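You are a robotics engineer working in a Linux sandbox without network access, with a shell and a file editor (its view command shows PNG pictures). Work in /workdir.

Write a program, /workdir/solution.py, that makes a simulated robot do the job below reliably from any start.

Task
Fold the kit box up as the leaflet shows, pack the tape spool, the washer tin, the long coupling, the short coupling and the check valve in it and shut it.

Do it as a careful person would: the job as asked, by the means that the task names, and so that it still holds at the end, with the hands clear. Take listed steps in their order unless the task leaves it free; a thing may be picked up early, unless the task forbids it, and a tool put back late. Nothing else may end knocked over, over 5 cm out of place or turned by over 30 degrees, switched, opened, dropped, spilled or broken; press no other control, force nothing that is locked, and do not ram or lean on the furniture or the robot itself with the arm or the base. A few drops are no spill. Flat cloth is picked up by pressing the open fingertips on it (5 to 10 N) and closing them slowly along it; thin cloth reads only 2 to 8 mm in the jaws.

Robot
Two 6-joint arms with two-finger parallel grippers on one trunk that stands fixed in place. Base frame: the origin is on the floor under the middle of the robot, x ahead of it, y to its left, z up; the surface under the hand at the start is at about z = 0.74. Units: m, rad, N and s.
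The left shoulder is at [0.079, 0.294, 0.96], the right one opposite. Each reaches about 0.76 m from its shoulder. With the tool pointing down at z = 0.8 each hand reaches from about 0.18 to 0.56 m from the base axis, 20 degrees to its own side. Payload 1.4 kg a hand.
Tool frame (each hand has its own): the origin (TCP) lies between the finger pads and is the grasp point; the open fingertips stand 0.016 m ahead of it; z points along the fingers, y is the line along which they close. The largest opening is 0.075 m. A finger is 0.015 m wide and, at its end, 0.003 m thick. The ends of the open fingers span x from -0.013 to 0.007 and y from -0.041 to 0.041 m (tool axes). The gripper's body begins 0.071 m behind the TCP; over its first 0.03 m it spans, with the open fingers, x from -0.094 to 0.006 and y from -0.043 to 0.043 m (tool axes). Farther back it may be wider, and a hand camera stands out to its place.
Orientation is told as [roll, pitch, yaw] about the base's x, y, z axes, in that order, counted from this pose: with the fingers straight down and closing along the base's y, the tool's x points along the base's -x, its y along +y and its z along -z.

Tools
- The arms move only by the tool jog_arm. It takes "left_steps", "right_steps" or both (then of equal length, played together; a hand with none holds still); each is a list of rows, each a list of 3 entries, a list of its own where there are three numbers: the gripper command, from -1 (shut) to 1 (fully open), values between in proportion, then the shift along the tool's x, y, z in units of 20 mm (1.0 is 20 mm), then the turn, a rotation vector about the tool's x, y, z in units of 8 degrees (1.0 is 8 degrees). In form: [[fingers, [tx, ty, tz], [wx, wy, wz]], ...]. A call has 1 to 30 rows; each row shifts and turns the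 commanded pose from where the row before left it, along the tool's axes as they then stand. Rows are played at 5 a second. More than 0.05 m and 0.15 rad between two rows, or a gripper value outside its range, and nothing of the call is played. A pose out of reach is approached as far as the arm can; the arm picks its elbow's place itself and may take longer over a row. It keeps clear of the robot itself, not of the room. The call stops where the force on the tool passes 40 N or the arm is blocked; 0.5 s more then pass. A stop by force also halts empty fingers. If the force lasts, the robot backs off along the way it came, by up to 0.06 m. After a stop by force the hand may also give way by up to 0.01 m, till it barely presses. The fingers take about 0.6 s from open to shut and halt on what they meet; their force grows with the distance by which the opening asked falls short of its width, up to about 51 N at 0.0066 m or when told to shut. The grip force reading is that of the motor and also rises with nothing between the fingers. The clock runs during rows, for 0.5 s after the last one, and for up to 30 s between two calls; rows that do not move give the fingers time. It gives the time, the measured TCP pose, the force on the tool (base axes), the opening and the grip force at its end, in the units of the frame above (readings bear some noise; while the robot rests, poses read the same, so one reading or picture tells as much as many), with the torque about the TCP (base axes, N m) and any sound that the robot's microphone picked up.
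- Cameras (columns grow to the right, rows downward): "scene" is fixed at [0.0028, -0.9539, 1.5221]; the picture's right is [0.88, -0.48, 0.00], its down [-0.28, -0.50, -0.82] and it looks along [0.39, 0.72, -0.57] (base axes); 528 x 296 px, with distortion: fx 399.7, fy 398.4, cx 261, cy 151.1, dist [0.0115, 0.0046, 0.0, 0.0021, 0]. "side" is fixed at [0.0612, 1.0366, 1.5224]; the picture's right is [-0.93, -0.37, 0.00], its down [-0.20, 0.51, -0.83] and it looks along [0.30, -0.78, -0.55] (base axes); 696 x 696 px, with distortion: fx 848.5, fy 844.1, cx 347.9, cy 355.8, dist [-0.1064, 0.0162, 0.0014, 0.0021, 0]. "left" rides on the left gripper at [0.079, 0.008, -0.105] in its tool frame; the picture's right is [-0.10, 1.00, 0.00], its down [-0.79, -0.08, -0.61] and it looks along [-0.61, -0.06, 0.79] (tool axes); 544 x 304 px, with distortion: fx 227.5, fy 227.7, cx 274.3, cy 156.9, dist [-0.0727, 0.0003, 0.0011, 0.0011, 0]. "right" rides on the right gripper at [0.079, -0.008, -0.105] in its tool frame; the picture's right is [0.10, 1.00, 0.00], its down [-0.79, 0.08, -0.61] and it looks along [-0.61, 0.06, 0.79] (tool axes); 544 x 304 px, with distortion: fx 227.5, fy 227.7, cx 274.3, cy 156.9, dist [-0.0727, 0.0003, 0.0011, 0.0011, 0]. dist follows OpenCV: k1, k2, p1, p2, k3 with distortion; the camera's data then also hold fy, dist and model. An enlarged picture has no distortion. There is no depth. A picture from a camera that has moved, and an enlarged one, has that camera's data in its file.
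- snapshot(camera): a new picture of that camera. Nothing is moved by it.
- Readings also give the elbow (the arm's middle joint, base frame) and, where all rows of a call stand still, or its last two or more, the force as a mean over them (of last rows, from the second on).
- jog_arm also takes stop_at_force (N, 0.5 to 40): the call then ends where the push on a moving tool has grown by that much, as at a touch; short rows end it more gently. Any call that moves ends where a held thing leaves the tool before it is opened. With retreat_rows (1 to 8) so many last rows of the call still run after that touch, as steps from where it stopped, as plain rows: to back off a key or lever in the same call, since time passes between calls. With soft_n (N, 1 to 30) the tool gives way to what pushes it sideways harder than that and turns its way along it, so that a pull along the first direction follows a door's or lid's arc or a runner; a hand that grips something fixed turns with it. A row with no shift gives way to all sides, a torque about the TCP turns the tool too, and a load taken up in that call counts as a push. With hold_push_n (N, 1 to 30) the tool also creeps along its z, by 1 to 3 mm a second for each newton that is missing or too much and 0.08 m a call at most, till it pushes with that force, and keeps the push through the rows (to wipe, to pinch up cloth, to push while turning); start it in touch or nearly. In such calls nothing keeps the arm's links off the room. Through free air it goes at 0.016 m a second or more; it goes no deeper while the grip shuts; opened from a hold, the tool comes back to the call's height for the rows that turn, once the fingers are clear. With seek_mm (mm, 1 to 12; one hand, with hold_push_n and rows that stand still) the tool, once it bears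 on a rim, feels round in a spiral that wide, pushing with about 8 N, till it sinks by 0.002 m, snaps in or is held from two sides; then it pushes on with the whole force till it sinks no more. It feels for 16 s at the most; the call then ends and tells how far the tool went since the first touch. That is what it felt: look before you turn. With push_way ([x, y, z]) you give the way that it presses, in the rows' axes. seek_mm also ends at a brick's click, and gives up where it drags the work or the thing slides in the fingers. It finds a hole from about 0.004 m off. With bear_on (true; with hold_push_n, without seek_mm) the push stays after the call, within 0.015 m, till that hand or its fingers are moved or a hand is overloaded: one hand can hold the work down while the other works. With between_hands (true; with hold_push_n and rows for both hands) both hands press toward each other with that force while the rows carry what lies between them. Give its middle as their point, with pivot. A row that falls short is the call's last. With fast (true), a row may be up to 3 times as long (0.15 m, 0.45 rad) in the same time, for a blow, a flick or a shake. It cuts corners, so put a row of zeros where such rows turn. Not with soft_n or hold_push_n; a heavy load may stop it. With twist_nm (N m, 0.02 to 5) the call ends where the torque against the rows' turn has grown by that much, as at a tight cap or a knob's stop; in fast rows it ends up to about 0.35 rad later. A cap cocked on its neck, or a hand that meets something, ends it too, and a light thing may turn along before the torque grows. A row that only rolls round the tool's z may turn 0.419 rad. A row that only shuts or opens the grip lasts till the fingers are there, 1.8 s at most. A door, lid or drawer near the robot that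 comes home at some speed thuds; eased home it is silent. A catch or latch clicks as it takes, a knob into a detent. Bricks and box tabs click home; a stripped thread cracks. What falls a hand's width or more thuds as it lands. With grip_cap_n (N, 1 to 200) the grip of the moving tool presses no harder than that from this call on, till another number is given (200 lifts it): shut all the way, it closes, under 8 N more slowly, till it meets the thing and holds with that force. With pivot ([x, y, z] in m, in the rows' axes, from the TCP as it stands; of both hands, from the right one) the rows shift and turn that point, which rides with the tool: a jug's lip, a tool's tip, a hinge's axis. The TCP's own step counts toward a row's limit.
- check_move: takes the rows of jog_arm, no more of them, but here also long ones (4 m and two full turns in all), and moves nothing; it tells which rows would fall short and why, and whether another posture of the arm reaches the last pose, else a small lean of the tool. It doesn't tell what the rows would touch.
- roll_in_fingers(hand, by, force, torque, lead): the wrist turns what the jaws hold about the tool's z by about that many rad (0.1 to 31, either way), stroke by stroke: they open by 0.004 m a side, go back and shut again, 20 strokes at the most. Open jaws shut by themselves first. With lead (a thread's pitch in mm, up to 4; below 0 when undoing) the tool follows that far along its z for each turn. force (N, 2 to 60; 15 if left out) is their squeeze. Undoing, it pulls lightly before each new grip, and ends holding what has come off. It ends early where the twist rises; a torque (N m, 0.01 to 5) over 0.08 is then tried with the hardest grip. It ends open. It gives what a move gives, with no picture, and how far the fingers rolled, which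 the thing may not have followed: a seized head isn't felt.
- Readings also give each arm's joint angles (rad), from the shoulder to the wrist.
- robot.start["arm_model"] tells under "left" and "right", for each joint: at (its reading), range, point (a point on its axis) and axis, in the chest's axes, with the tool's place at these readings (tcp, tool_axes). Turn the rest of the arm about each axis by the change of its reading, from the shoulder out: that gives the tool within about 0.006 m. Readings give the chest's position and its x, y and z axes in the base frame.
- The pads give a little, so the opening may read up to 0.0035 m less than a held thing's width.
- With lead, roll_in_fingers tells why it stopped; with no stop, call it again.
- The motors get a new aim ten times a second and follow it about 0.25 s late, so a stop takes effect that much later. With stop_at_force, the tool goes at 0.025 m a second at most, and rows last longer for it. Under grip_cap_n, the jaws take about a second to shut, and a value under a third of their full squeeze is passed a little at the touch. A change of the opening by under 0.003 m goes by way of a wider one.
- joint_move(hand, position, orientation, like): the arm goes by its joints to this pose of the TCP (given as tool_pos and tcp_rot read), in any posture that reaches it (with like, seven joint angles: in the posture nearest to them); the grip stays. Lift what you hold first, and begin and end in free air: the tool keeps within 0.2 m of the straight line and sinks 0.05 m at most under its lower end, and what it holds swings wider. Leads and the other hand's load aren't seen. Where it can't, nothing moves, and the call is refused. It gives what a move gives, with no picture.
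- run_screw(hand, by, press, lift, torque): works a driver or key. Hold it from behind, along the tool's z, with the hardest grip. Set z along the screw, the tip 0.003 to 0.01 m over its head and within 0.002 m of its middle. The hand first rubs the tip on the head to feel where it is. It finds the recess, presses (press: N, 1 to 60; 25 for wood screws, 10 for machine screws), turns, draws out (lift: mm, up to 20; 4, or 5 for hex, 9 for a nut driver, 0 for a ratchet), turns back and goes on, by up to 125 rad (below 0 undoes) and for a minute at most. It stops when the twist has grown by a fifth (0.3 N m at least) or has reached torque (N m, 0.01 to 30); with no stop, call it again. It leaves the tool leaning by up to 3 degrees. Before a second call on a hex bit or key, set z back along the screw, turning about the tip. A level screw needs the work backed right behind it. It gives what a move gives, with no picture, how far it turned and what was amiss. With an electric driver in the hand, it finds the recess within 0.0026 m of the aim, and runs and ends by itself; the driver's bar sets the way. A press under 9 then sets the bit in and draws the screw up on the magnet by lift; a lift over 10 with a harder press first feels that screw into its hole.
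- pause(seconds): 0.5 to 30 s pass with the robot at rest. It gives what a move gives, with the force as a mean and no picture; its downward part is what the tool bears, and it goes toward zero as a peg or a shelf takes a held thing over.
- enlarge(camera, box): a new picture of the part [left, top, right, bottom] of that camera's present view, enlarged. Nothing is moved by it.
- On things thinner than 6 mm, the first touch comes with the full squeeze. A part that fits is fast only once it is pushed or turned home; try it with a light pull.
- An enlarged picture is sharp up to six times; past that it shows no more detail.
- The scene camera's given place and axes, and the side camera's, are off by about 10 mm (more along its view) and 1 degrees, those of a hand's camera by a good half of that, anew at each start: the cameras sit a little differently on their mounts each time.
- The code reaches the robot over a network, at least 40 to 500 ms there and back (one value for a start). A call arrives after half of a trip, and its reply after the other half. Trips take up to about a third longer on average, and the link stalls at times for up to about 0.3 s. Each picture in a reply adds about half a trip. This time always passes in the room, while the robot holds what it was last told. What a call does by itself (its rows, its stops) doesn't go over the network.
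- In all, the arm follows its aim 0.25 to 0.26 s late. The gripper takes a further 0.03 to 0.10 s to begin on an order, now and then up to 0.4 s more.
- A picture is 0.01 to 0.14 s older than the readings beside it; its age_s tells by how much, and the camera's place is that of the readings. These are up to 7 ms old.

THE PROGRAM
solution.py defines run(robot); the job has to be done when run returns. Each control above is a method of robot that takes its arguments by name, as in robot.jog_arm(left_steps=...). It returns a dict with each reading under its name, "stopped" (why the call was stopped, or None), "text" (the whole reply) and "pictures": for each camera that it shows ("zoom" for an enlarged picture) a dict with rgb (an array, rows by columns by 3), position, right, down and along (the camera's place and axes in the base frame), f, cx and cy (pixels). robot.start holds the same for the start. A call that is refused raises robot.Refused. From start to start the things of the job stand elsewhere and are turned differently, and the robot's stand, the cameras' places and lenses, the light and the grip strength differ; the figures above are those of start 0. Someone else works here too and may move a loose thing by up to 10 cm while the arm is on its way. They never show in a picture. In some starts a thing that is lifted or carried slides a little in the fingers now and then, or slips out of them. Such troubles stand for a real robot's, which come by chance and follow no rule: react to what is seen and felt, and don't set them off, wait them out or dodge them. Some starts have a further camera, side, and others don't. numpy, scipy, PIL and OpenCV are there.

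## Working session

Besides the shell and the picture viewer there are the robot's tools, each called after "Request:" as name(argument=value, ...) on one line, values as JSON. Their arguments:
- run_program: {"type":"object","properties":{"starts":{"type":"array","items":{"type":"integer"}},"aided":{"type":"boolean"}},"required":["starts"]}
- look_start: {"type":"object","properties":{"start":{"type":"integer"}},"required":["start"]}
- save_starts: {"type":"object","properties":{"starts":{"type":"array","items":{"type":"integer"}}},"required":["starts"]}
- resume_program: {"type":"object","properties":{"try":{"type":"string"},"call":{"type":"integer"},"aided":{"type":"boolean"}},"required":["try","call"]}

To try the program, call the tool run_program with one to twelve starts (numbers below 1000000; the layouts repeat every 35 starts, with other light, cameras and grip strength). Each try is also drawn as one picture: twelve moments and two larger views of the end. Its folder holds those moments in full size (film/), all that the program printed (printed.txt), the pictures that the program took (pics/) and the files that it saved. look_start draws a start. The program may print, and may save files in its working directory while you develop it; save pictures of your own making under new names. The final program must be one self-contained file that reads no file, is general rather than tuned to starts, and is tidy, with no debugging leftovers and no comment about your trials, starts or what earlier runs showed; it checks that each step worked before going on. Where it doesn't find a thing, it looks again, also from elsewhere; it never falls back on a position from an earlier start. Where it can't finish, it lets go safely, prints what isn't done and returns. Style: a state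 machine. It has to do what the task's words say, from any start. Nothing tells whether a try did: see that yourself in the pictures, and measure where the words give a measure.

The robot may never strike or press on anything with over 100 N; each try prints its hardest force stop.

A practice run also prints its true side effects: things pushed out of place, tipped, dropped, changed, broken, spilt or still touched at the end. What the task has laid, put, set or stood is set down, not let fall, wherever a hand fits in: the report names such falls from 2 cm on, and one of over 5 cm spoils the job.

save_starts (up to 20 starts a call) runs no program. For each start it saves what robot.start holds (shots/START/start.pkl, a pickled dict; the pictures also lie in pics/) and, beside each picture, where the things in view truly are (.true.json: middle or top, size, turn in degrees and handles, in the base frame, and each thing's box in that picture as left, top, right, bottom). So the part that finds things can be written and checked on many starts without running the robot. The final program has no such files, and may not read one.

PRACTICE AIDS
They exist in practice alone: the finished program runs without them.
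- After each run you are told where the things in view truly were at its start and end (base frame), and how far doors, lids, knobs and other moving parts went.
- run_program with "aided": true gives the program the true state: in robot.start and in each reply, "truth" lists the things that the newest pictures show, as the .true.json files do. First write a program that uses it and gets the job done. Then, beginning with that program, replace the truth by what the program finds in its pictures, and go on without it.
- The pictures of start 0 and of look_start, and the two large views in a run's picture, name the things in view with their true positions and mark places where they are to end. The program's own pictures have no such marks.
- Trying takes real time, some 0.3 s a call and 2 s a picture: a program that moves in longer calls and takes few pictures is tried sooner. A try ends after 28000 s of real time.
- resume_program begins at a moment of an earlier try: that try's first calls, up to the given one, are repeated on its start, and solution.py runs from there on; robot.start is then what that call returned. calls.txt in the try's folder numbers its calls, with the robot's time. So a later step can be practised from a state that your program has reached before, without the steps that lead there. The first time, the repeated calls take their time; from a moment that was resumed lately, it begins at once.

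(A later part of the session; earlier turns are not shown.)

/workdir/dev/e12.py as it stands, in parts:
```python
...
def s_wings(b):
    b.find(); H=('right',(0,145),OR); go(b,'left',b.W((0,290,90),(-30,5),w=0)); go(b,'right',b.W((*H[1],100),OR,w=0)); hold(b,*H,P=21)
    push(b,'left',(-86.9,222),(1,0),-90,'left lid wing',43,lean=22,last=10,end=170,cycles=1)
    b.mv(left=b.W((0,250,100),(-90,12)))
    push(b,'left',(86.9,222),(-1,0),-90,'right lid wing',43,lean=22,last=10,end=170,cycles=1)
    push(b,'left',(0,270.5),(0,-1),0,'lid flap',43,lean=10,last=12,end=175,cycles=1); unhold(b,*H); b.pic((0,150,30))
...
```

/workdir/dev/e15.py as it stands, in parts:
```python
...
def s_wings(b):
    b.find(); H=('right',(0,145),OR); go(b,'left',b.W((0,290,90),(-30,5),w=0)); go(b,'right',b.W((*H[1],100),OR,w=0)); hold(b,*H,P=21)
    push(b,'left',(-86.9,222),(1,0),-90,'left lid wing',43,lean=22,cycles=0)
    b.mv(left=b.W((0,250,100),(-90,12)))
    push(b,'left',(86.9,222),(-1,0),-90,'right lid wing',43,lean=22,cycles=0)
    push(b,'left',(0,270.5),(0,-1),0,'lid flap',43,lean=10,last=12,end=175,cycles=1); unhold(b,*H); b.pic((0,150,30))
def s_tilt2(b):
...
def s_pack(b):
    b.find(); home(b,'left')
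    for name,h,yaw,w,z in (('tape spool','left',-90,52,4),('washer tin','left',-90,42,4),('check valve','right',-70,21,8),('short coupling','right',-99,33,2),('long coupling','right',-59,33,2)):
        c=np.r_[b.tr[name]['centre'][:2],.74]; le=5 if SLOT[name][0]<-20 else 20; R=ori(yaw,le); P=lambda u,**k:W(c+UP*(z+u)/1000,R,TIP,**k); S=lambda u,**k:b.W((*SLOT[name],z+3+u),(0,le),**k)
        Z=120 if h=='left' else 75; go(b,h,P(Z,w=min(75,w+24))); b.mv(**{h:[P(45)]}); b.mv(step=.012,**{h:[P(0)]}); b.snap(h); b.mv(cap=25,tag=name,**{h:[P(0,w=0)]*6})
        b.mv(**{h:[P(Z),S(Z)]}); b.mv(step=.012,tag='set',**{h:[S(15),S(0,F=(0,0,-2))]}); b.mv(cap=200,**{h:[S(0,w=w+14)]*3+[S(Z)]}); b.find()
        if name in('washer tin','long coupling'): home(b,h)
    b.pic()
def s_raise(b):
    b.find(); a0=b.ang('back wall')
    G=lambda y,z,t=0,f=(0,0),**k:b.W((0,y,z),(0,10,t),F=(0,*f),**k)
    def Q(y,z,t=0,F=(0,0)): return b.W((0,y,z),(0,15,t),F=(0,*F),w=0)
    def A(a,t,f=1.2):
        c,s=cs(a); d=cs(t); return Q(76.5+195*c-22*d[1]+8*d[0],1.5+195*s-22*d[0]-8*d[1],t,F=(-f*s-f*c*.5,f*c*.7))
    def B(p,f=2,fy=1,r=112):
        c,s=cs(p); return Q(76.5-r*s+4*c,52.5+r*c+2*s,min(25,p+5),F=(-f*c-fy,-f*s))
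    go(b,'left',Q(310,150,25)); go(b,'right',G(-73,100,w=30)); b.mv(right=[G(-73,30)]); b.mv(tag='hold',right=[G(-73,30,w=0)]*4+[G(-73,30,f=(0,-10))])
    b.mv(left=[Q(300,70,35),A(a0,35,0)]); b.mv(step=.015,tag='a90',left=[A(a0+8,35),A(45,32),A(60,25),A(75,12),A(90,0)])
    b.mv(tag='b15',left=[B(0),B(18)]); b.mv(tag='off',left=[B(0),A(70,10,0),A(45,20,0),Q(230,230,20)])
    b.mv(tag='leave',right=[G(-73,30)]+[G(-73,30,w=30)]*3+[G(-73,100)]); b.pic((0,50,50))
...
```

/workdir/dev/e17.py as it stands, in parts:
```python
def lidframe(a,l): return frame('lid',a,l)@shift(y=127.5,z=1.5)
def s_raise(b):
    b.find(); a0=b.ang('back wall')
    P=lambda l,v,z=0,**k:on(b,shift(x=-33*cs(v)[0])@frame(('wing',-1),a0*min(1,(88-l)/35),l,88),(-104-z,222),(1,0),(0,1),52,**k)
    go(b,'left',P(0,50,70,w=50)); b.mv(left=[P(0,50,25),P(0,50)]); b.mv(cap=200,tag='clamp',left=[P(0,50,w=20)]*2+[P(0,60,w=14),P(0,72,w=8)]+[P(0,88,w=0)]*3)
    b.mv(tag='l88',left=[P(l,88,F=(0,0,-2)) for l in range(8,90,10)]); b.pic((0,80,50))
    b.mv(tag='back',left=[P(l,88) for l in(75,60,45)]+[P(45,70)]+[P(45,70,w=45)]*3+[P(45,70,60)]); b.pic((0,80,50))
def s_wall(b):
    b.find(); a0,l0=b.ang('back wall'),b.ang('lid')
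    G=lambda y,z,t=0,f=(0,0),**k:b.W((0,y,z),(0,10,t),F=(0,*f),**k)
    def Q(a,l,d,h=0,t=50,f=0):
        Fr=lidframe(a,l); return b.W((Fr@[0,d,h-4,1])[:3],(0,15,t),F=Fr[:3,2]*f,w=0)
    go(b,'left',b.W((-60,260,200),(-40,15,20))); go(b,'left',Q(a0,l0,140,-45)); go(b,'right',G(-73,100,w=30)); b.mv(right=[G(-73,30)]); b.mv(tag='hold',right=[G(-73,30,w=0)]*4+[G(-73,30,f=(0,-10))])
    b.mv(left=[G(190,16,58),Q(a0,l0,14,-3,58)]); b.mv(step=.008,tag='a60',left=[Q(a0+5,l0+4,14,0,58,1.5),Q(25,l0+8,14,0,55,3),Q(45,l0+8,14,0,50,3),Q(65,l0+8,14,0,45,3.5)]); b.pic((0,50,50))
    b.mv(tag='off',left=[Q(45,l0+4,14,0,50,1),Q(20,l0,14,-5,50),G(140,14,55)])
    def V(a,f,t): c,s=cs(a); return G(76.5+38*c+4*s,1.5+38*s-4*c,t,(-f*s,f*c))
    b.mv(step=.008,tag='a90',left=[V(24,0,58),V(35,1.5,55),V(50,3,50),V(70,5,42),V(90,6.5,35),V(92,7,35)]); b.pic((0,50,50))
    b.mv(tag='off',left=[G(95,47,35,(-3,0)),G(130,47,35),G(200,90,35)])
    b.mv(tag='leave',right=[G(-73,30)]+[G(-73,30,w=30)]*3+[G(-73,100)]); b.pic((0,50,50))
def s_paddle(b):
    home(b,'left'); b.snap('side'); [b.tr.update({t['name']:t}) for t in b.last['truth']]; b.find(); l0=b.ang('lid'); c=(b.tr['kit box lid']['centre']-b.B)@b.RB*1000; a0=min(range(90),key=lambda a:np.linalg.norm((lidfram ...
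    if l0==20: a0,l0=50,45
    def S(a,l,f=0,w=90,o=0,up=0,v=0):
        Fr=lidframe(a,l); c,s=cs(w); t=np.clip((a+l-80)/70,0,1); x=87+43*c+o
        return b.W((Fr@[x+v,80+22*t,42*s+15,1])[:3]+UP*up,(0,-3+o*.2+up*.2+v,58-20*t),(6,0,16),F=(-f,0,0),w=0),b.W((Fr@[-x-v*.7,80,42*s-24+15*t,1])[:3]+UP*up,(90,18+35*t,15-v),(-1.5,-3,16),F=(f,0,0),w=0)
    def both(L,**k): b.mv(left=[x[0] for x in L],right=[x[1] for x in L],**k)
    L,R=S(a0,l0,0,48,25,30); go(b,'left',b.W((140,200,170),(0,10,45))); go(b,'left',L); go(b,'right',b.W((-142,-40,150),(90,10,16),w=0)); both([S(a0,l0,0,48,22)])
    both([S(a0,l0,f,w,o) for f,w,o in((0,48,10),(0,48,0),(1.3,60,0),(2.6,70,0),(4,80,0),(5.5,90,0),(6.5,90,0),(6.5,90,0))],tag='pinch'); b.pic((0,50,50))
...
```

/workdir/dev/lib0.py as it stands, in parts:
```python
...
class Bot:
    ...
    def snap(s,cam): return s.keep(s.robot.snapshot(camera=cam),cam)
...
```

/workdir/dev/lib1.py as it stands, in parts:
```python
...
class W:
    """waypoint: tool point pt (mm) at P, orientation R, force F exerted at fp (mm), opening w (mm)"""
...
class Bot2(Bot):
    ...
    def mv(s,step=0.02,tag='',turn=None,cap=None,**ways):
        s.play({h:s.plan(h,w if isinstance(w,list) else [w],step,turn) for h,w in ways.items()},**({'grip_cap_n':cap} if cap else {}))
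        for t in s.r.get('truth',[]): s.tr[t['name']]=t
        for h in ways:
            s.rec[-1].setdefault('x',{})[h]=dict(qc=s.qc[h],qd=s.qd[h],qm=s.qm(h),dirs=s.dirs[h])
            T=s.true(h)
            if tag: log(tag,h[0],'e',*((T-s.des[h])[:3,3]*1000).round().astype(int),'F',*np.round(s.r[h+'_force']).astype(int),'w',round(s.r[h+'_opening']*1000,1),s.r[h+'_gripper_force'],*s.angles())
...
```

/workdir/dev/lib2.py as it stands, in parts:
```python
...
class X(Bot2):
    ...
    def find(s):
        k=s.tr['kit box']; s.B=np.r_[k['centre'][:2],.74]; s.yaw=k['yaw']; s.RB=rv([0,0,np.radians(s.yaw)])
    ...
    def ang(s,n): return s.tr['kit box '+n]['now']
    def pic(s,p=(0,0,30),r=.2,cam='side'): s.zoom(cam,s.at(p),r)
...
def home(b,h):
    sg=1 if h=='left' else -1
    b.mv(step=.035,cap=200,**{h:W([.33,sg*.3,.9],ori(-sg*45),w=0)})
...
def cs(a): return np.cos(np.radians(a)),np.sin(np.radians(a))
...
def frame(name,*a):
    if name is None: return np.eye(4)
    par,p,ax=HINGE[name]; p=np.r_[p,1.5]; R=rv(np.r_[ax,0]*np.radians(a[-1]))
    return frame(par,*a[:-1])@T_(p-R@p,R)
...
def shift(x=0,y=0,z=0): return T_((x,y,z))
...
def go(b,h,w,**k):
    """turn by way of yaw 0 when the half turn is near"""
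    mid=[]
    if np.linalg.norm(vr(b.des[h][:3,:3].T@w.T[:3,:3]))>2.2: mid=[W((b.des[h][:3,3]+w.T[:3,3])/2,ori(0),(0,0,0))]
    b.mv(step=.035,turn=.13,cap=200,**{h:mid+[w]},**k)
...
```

View /tmp/o.png

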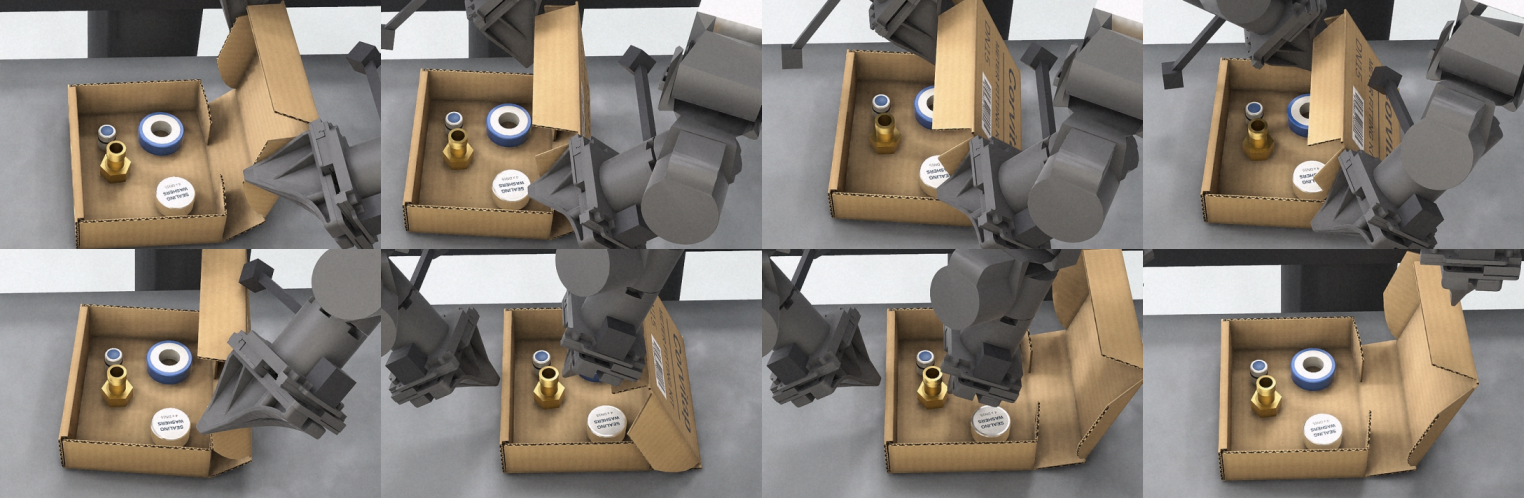

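```bash
cd /workdir
python3 - <<'E'
s=open('dev/e15.py').read().split('def s_raise')[0].replace("lean=22,cycles=0","lean=22,last=10,end=170,cycles=1").replace("lean=10,last=12,end=175,cycles=1","lean=10,cycles=0")
s=s.replace("[:2],.74]; le=","[:2],.74]-[0,.006*(name[0]=='s'),0]; le=").replace("b.snap(h);","")
open('dev/e18.py','w').write(s+'''def lidframe(a,l): return frame('lid',a,l)@shift(y=127.5,z=1.5)
G=lambda b,y,z,t=0,f=(0,0),**k:b.W((0,y,z),(0,10,t),F=(0,*f),**k)
def B(b,p,f=2,fy=0,r=105):
    c,s=cs(p); return G(b,76.5-r*s+4*c,52.5+r*c+2*s,min(25,p+5),(-f*c-fy,-f*s),w=0)
def s_raise(b):
    b.find(); a0=b.ang('back wall')
    def A(a,t,f=1.2):
        c,s=cs(a); d=cs(t); return G(b,76.5+195*c-22*d[1]+8*d[0],1.5+195*s-22*d[0]-8*d[1],t,(-f*s-f*c*.5,f*c*.7),w=0)
    go(b,'left',G(b,335,130,45,w=0)); go(b,'right',G(b,-73,100,w=30)); b.mv(right=[G(b,-73,30)]); b.mv(tag='hold',right=[G(b,-73,30,w=0)]*4+[G(b,-73,30,f=(0,-10))])
    b.mv(left=[G(b,320,55,50),A(a0,50,0)]); b.mv(step=.015,tag='a90',left=[A(a0+8,48),A(45,35),A(60,25),A(75,12),A(90,0)])
    b.mv(tag='b15',left=[B(b,0),B(b,10)])
    b.mv(tag='leave',right=[G(b,-73,30)]+[G(b,-73,30,w=30)]*3+[G(b,-75,68),G(b,-115,68,-30),G(b,-100,42,-35,w=0),G(b,-83,38,-35)]); b.find()
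    b.mv(tag='b62',left=[B(b,p) for p in(25,40,50,62)]); b.pic()
def s_tuck(b):
    b.find()
    def T(p,v,f=0,o=0):
        Fr=frame('flap',88,p+2,v); e=(p+v-180)*.7 if p+v<180 else 0
        return b.W((Fr@[0,270.5+32,-o,1])[:3],(0,10,-38),(3,2,16),F=np.r_[0,cs(e)]*f,w=0)
    b.mv(right=[G(b,-120,45,-38),G(b,-125,115,-38),T(64,50,0,14)])
    S=((64,50,0),(64,62,2),(64,75,3.5),(65,88,5),(66,102,6))
    b.mv(step=.006,tag='fold',right=[T(*x) for x in S],left=[B(b,p,2+f*.25,f*.4) for p,v,f in S]); b.pic()
    b.mv(step=.006,tag='down',right=[T(p,102,6) for p in (69,72,75,78)],left=[B(b,p,4,2.5) for p in (69,72,75,78)]); b.pic()
    b.mv(step=.008,tag='back',right=[T(78,98,2),G(b,-85,72,-38),G(b,-110,72,-38),G(b,-105,35,-35),G(b,-83,35,-35)],left=[B(b,78,4,1)]); b.pic()
    b.mv(step=.01,tag='b90',left=[B(b,90,7,1)]); b.mv(step=.01,tag='press',left=[B(b,90,9,4)]); b.pic()
    b.mv(step=.01,tag='off',left=[B(b,90),G(b,-25,80,25),G(b,100,200)]); home(b,'right'); b.mv(tag='end',left=G(b,150,200)); b.pic((0,50,50))
def s_end3(b): pass
''')
E
python3 dev/mk.py e18.py 43 wings
```

```text
runs/043_start13 call 194
dry rows 918 == wings | == tilt2 | == pack | == raise | == tuck | == end3
```

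```bash
cd /workdir; ls; ls dev runs | head -120
```

```text
dev
pics
runs
shots
solution.py
start0
dev:
cal.py
e1.py
e10.py
e11.py
e12.py
e13.py
e14.py
e15.py
e16.py
e17.py
e18.py
e2.py
e3.py
e4.py
e5.py
e6.py
e7.py
e8.py
e9.py
hand.py
last.sh
lay.py
lib0.py
lib1.py
lib2.py
mk.py
offs.py
rk.py
util.py

runs:
002_start0
003_start0
004_start13
005_start13
006_start13
007_start13
008_start13
009_start13
010_start13
011_start13
012_start13
013_start13
014_start13
015_start13
016_start13
017_start13
018_start13
019_start13
020_start13
021_start13
022_start13
023_start13
024_start13
025_start13
026_start13
027_start13
028_start13
029_start13
030_start13
031_start13
032_start13
033_start13
034_start13
035_start13
036_start13
037_start13
038_start13
039_start13
040_start13
041_start13
042_start13
043_start13
044_start13
045_start13
046_start13
047_start13
048_start13
049_start13
050_start13
051_start13
052_start13
053_start13
054_start13
055_start13
```

```bash
cd /workdir; cat dev/lib0.py; cat dev/lib1.py
```

```text
import numpy as np, time, pickle, cv2
from scipy.spatial.transform import Rotation as Rot
np.set_printoptions(precision=4,suppress=True,linewidth=200)
R0=np.diag([-1.,1,-1])
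LOGF=open('log.txt','w')
def log(*a): print(*a,file=LOGF,flush=True)
def rv(v): return cv2.Rodrigues(np.asarray(v,float))[0]
def vr(R): return Rot.from_matrix(R).as_rotvec()
def T_(p=(0,0,0),R=np.eye(3)):
    T=np.eye(4); T[:3,:3]=R; T[:3,3]=p; return T
def inv(T): return T_(-T[:3,:3].T@T[:3,3],T[:3,:3].T)
def rpy(r,p,y): return Rot.from_euler('xyz',[r,p,y],degrees=True).as_matrix()@R0
def lerp(A,B,t): return T_(A[:3,3]+(B[:3,3]-A[:3,3])*t, A[:3,:3]@rv(vr(A[:3,:3].T@B[:3,:3])*t))
class Halt(Exception): pass
J6=[0,1,3,4,5,6]
class Kin:
    def __init__(s,start,h):
        m=start['arm_model'][h]; c=np.array([0,0,0.96])
        s.q0=np.array(m['at'])[J6]; s.rng=np.array(m['range'])[J6]
        s.pt=np.array(m['point'])[J6]+c; a=np.array(m['axis'])[J6]; s.ax=a/np.linalg.norm(a,axis=1)[:,None]
        s.T0=T_(np.array(m['tcp'])+c,Rot.from_matrix(np.array(m['tool_axes']).T).as_matrix())
    def fk(s,q,jac=False):
        R=np.eye(3); p=np.zeros(3); A=[];P=[]
        for i in range(6):
            A.append(R@s.ax[i]); P.append(R@s.pt[i]+p)
            Ri=rv(s.ax[i]*(q[i]-s.q0[i])); p=p+R@(s.pt[i]-Ri@s.pt[i]); R=R@Ri
        T=T_(p,R)@s.T0
        if not jac: return T
        A=np.array(A);P=np.array(P)
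        return T,np.vstack([np.cross(A,T[:3,3]-P).T,A.T]),P
    def ik(s,T,q):
        q=np.array(q,float)
        for it in range(60):
            C,J,_=s.fk(q,True); e=np.r_[T[:3,3]-C[:3,3],vr(T[:3,:3]@C[:3,:3].T)]
            if np.abs(e).max()<1e-6: break
            d=np.linalg.solve(J.T@J+1e-5*np.eye(6),J.T@e); q=np.clip(q+d/max(1,np.abs(d).max()/0.3),s.rng[:,0],s.rng[:,1])
        return q,np.abs(e).max()
class Bot:
    def __init__(s,robot):
        s.robot=robot; s.r=robot.start; s.kin={h:Kin(robot.start,h) for h in('left','right')}
        s.cmd={h:s.pose(h) for h in s.kin}; s.grip={h:1. for h in s.kin}; s.rec=[]; s.cams=robot.start['pictures']
    def pose(s,h): return T_(s.r[h+'_tool_pos'],Rot.from_euler('xyz',s.r[h+'_tcp_rot']).as_matrix()@R0)
    def q(s,h): return np.array(s.r[h+'_joint angles'])[J6]
    def play(s,paths,**kw):
        n=max(len(p) for p in paths.values())
        for k in range(0,n,30):
            a={}
            for h,p in paths.items():
                rows=[]
                for i in range(k,min(n,k+30)):
                    T=p[min(i,len(p)-1)]; D=inv(s.cmd[h])@T; s.cmd[h]=T
                    rows.append([float(s.grip[h]),(D[:3,3]/0.02).tolist(),(np.degrees(vr(D[:3,:3]))/8).tolist()])
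                a[h+'_steps']=rows
            s.r=s.robot.jog_arm(**a,**kw)
            s.rec.append(dict(kind='move',cmd=dict(s.cmd),r={k:v for k,v in s.r.items() if k not in('pictures',)}))
            if s.r['stopped'] or 'out of reach' in s.r['text']: log('STOP',s.r['stopped'],[l for l in s.r['text'].split('\n') if 'reach' in l]); raise Halt
        return True
    def line(s,A,B,step=0.025,turn=0.11):
        n=int(max(1,np.ceil(np.linalg.norm(A[:3,3]-B[:3,3])/step),np.ceil(np.linalg.norm(vr(A[:3,:3].T@B[:3,:3]))/turn)))
        return [lerp(A,B,(i+1)/n) for i in range(n)]
    def go(s,step=0.025,**t): return s.play({h:s.line(s.cmd[h],T,step) for h,T in t.items()})
    def keep(s,r,cam):
        p=list(r['pictures'].values())[0]
        s.rec.append(dict(kind='pic',cam=cam,pic=p,r={k:v for k,v in r.items() if k not in('pictures',)})); s.last=r; return p
    def snap(s,cam): return s.keep(s.robot.snapshot(camera=cam),cam)
    def enlarge(s,cam,box): return s.keep(s.robot.enlarge(camera=cam,box=box),cam)
    def zoom(s,cam,P,half):
        c=s.cams[cam]; d=np.array(P)-c['position']; z=d@c['along']; H,W=c['rgb'].shape[:2]
        u=c['cx']+c['f']*(d@c['right'])/z; v=c['cy']+c['f']*(d@c['down'])/z; e=half*c['f']/z; ew=e*W/H
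        u=np.clip(u,ew,W-ew); v=np.clip(v,e,H-e)
        return s.enlarge(cam,[int(u-ew),int(v-e),int(u+ew),int(v+e)])
    def save(s): pickle.dump(dict(start=s.robot.start,rec=s.rec),open('rec.pkl','wb'))
    def jgo(s,h,T,step=0.07):
        k=s.kin[h]; q0=k.ik(s.cmd[h],s.q(h))[0]; q,e=k.ik(T,q0)
        if e>1e-3: return False
        n=2
        while True:
            P=[k.fk(q0+(q-q0)*i/n) for i in range(n+1)]
            if all(len(s.line(a,c,0.03,0.12))==1 for a,c in zip(P,P[1:])): break
            n+=1
        return s.play({h:P[1:]})
DEBUG=0
KP=np.array([80,80,80,10,10,10.])
CAL=dict(left=np.array([21,0,7,-27,43,-51])/1000,right=np.array([-27,19,-13,34,-10.5,60])/1000)
def grav(k,q):
    T,J,P=k.fk(q,True); A=J[3:].T
    ms=[(1,1.4,(P[1]+P[2])/2),(2,1.0,(P[2]+P[3])/2),(3,0.45,(P[3]+P[4])/2),(4,0.4,P[5]),(5,0.7,(T@[-0.04,0,-0.095,1])[:3])]
    return np.array([sum(A[i]@np.cross(c-P[i],[0,0,-9.81*m]) for l,m,c in ms if l>=i) for i in range(6)])
def ori(yaw,lean=0,tilt=0):
    """lean: body toward the camera side; tilt: +y finger lower"""
    return rpy(0,0,yaw)@rv([np.radians(tilt),0,0])@rv([0,-np.radians(lean),0])
class W:
    """waypoint: tool point pt (mm) at P, orientation R, force F exerted at fp (mm), opening w (mm)"""
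    def __init__(s,P,R,pt=(0,0,16),F=(0,0,0),fp=None,w=None,M=(0,0,0)):
        s.T=T_(np.array(P)-R@np.array(pt)/1000,R); s.w=w
        s.F=np.r_[F,np.cross(R@np.array(pt if fp is None else fp)/1000,F)+M]
class Bot2(Bot):
    def __init__(s,robot):
        super().__init__(robot); s.qc={h:s.qm(h) for h in s.kin}; s.qd=dict(s.qc); s.dirs={h:np.zeros(6) for h in s.kin}
        s.des={h:s.true(h) for h in s.kin}; s.tr={}; s.F={h:np.zeros(6) for h in s.kin}; s.w={h:s.r[h+'_opening']*1000 for h in s.kin}
    def qm(s,h): return s.kin[h].ik(s.pose(h),s.q(h))[0]
    def off(s,h,q): return CAL[h]+np.array([0,0,0,.012,0,0])*grav(s.kin[h],q)
    def true(s,h): q=s.qm(h); return s.kin[h].fk(q+s.off(h,q))
    def point(s,h,pt): return (s.true(h)@np.r_[np.array(pt)/1000,1])[:3]
    def plan(s,h,way,step=0.02,turn=None):
        k=s.kin[h]; out=[]; cur=s.cmd[h]; qd=s.qd[h]; first=True; F0=s.F[h]
        for w in way:
            L=s.line(s.des[h],w.T,step,turn or min(.1,step*8))
            if w.w is not None: s.w[h]=w.w
            for i,P in enumerate(L):
                o=s.off(h,qd); q,e=k.ik(P,qd+o)
                if e>2e-3: log('UNREACHABLE',h,P[:3,3],e,q); raise Halt
                q=q-o; d=np.where(np.abs(q-qd)>3e-4,np.sign(q-qd),s.dirs[h]); s.dirs[h]=d
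                J=k.fk(q,True)[1]; Fi=F0+(w.F-F0)*(i+1)/len(L); g=grav(k,q); lim=lambda F:F/max(1,np.linalg.norm(J[:3]@(J.T@F/KP))/.118); Fi=lim(Fi)
                fr=((np.array([6,6.5,6.5,19,17,12])+np.array([0,2.1,2.3,3,3,0])*np.abs(g-J.T@Fi))*d+np.array([0,-.42,0,-3,0,0])*g)/1000
                for qc in ([qd+fr+J.T@lim(F0)/KP] if first else [])+[q+fr+J.T@Fi/KP]:
                    C=k.fk(qc); out+=[(T,s.w[h]) for T in s.line(cur,C,0.045,0.14)]; cur=C; s.qc[h]=qc
                if DEBUG: log("IMP",h,d,np.linalg.solve(J.T,KP*(qc-q)).round(1))
                first=False; qd=q
            s.des[h]=w.T; F0=w.F
        s.qd[h]=qd; s.F[h]=F0; return out+[out[-1]]
    def play(s,paths,depth=0,**kw):
        n=max(len(p) for p in paths.values())
        for k in range(0,n,30):
            a={}
            for h,p in paths.items():
                rows=[]
                for i in range(k,min(n,k+30)):
                    T,w=p[min(i,len(p)-1)]; D=inv(s.cmd[h])@T; s.cmd[h]=T
                    rows.append([float(np.clip(w/37.5-1,-1,1)),(D[:3,3]/0.02).tolist(),(np.degrees(vr(D[:3,:3]))/8).tolist()])
                a[h+'_steps']=rows
            s.r=s.robot.jog_arm(**a,**kw)
            s.rec.append(dict(kind='move',cmd=dict(s.cmd),r={k:v for k,v in s.r.items() if k not in('pictures',)}))
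            x=[l for l in s.r['text'].split('\n') if not l.startswith(('left_','right_','chest','clock')) and 'allow a turn' not in l and 'stops so far' not in l]
            if x: log('   TEXT',x)
            if s.r['stopped'] and depth<4:
                import re; i=k+int(re.search(r'stopped in row (\d+)',s.r['text'])[1]); rest={}
                for h in s.kin:
                    p=paths.get(h,[(s.cmd[h],s.w[h])]); rest[h]=p[min(i,len(p)-1):]; s.cmd[h]=s.pose(h)
                L={h:[(T,p[0][1]) for T in s.line(s.cmd[h],p[0][0],.03,.1)] for h,p in rest.items()}; m=max(map(len,L.values()))
                return s.play({h:[(s.cmd[h],L[h][0][1])]*(m-len(L[h]))+L[h]+rest[h] for h in L},depth+1,**kw)
            if s.r['stopped'] or 'out of reach' in s.r['text']: raise Halt
    def mv(s,step=0.02,tag='',turn=None,cap=None,**ways):
        s.play({h:s.plan(h,w if isinstance(w,list) else [w],step,turn) for h,w in ways.items()},**({'grip_cap_n':cap} if cap else {}))
        for t in s.r.get('truth',[]): s.tr[t['name']]=t
        for h in ways:
            s.rec[-1].setdefault('x',{})[h]=dict(qc=s.qc[h],qd=s.qd[h],qm=s.qm(h),dirs=s.dirs[h])
            T=s.true(h)
            if tag: log(tag,h[0],'e',*((T-s.des[h])[:3,3]*1000).round().astype(int),'F',*np.round(s.r[h+'_force']).astype(int),'w',round(s.r[h+'_opening']*1000,1),s.r[h+'_gripper_force'],*s.angles())
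    def angles(s):
        tr=s.r.get('truth',[])
        return ' '.join(f"{t['name'][8:]}={t['now']}" for t in tr if abs(t.get('now',0))>=1),[t['centre']+[t['yaw'],t['tilt']] for t in tr if t['name']=='kit box']
```

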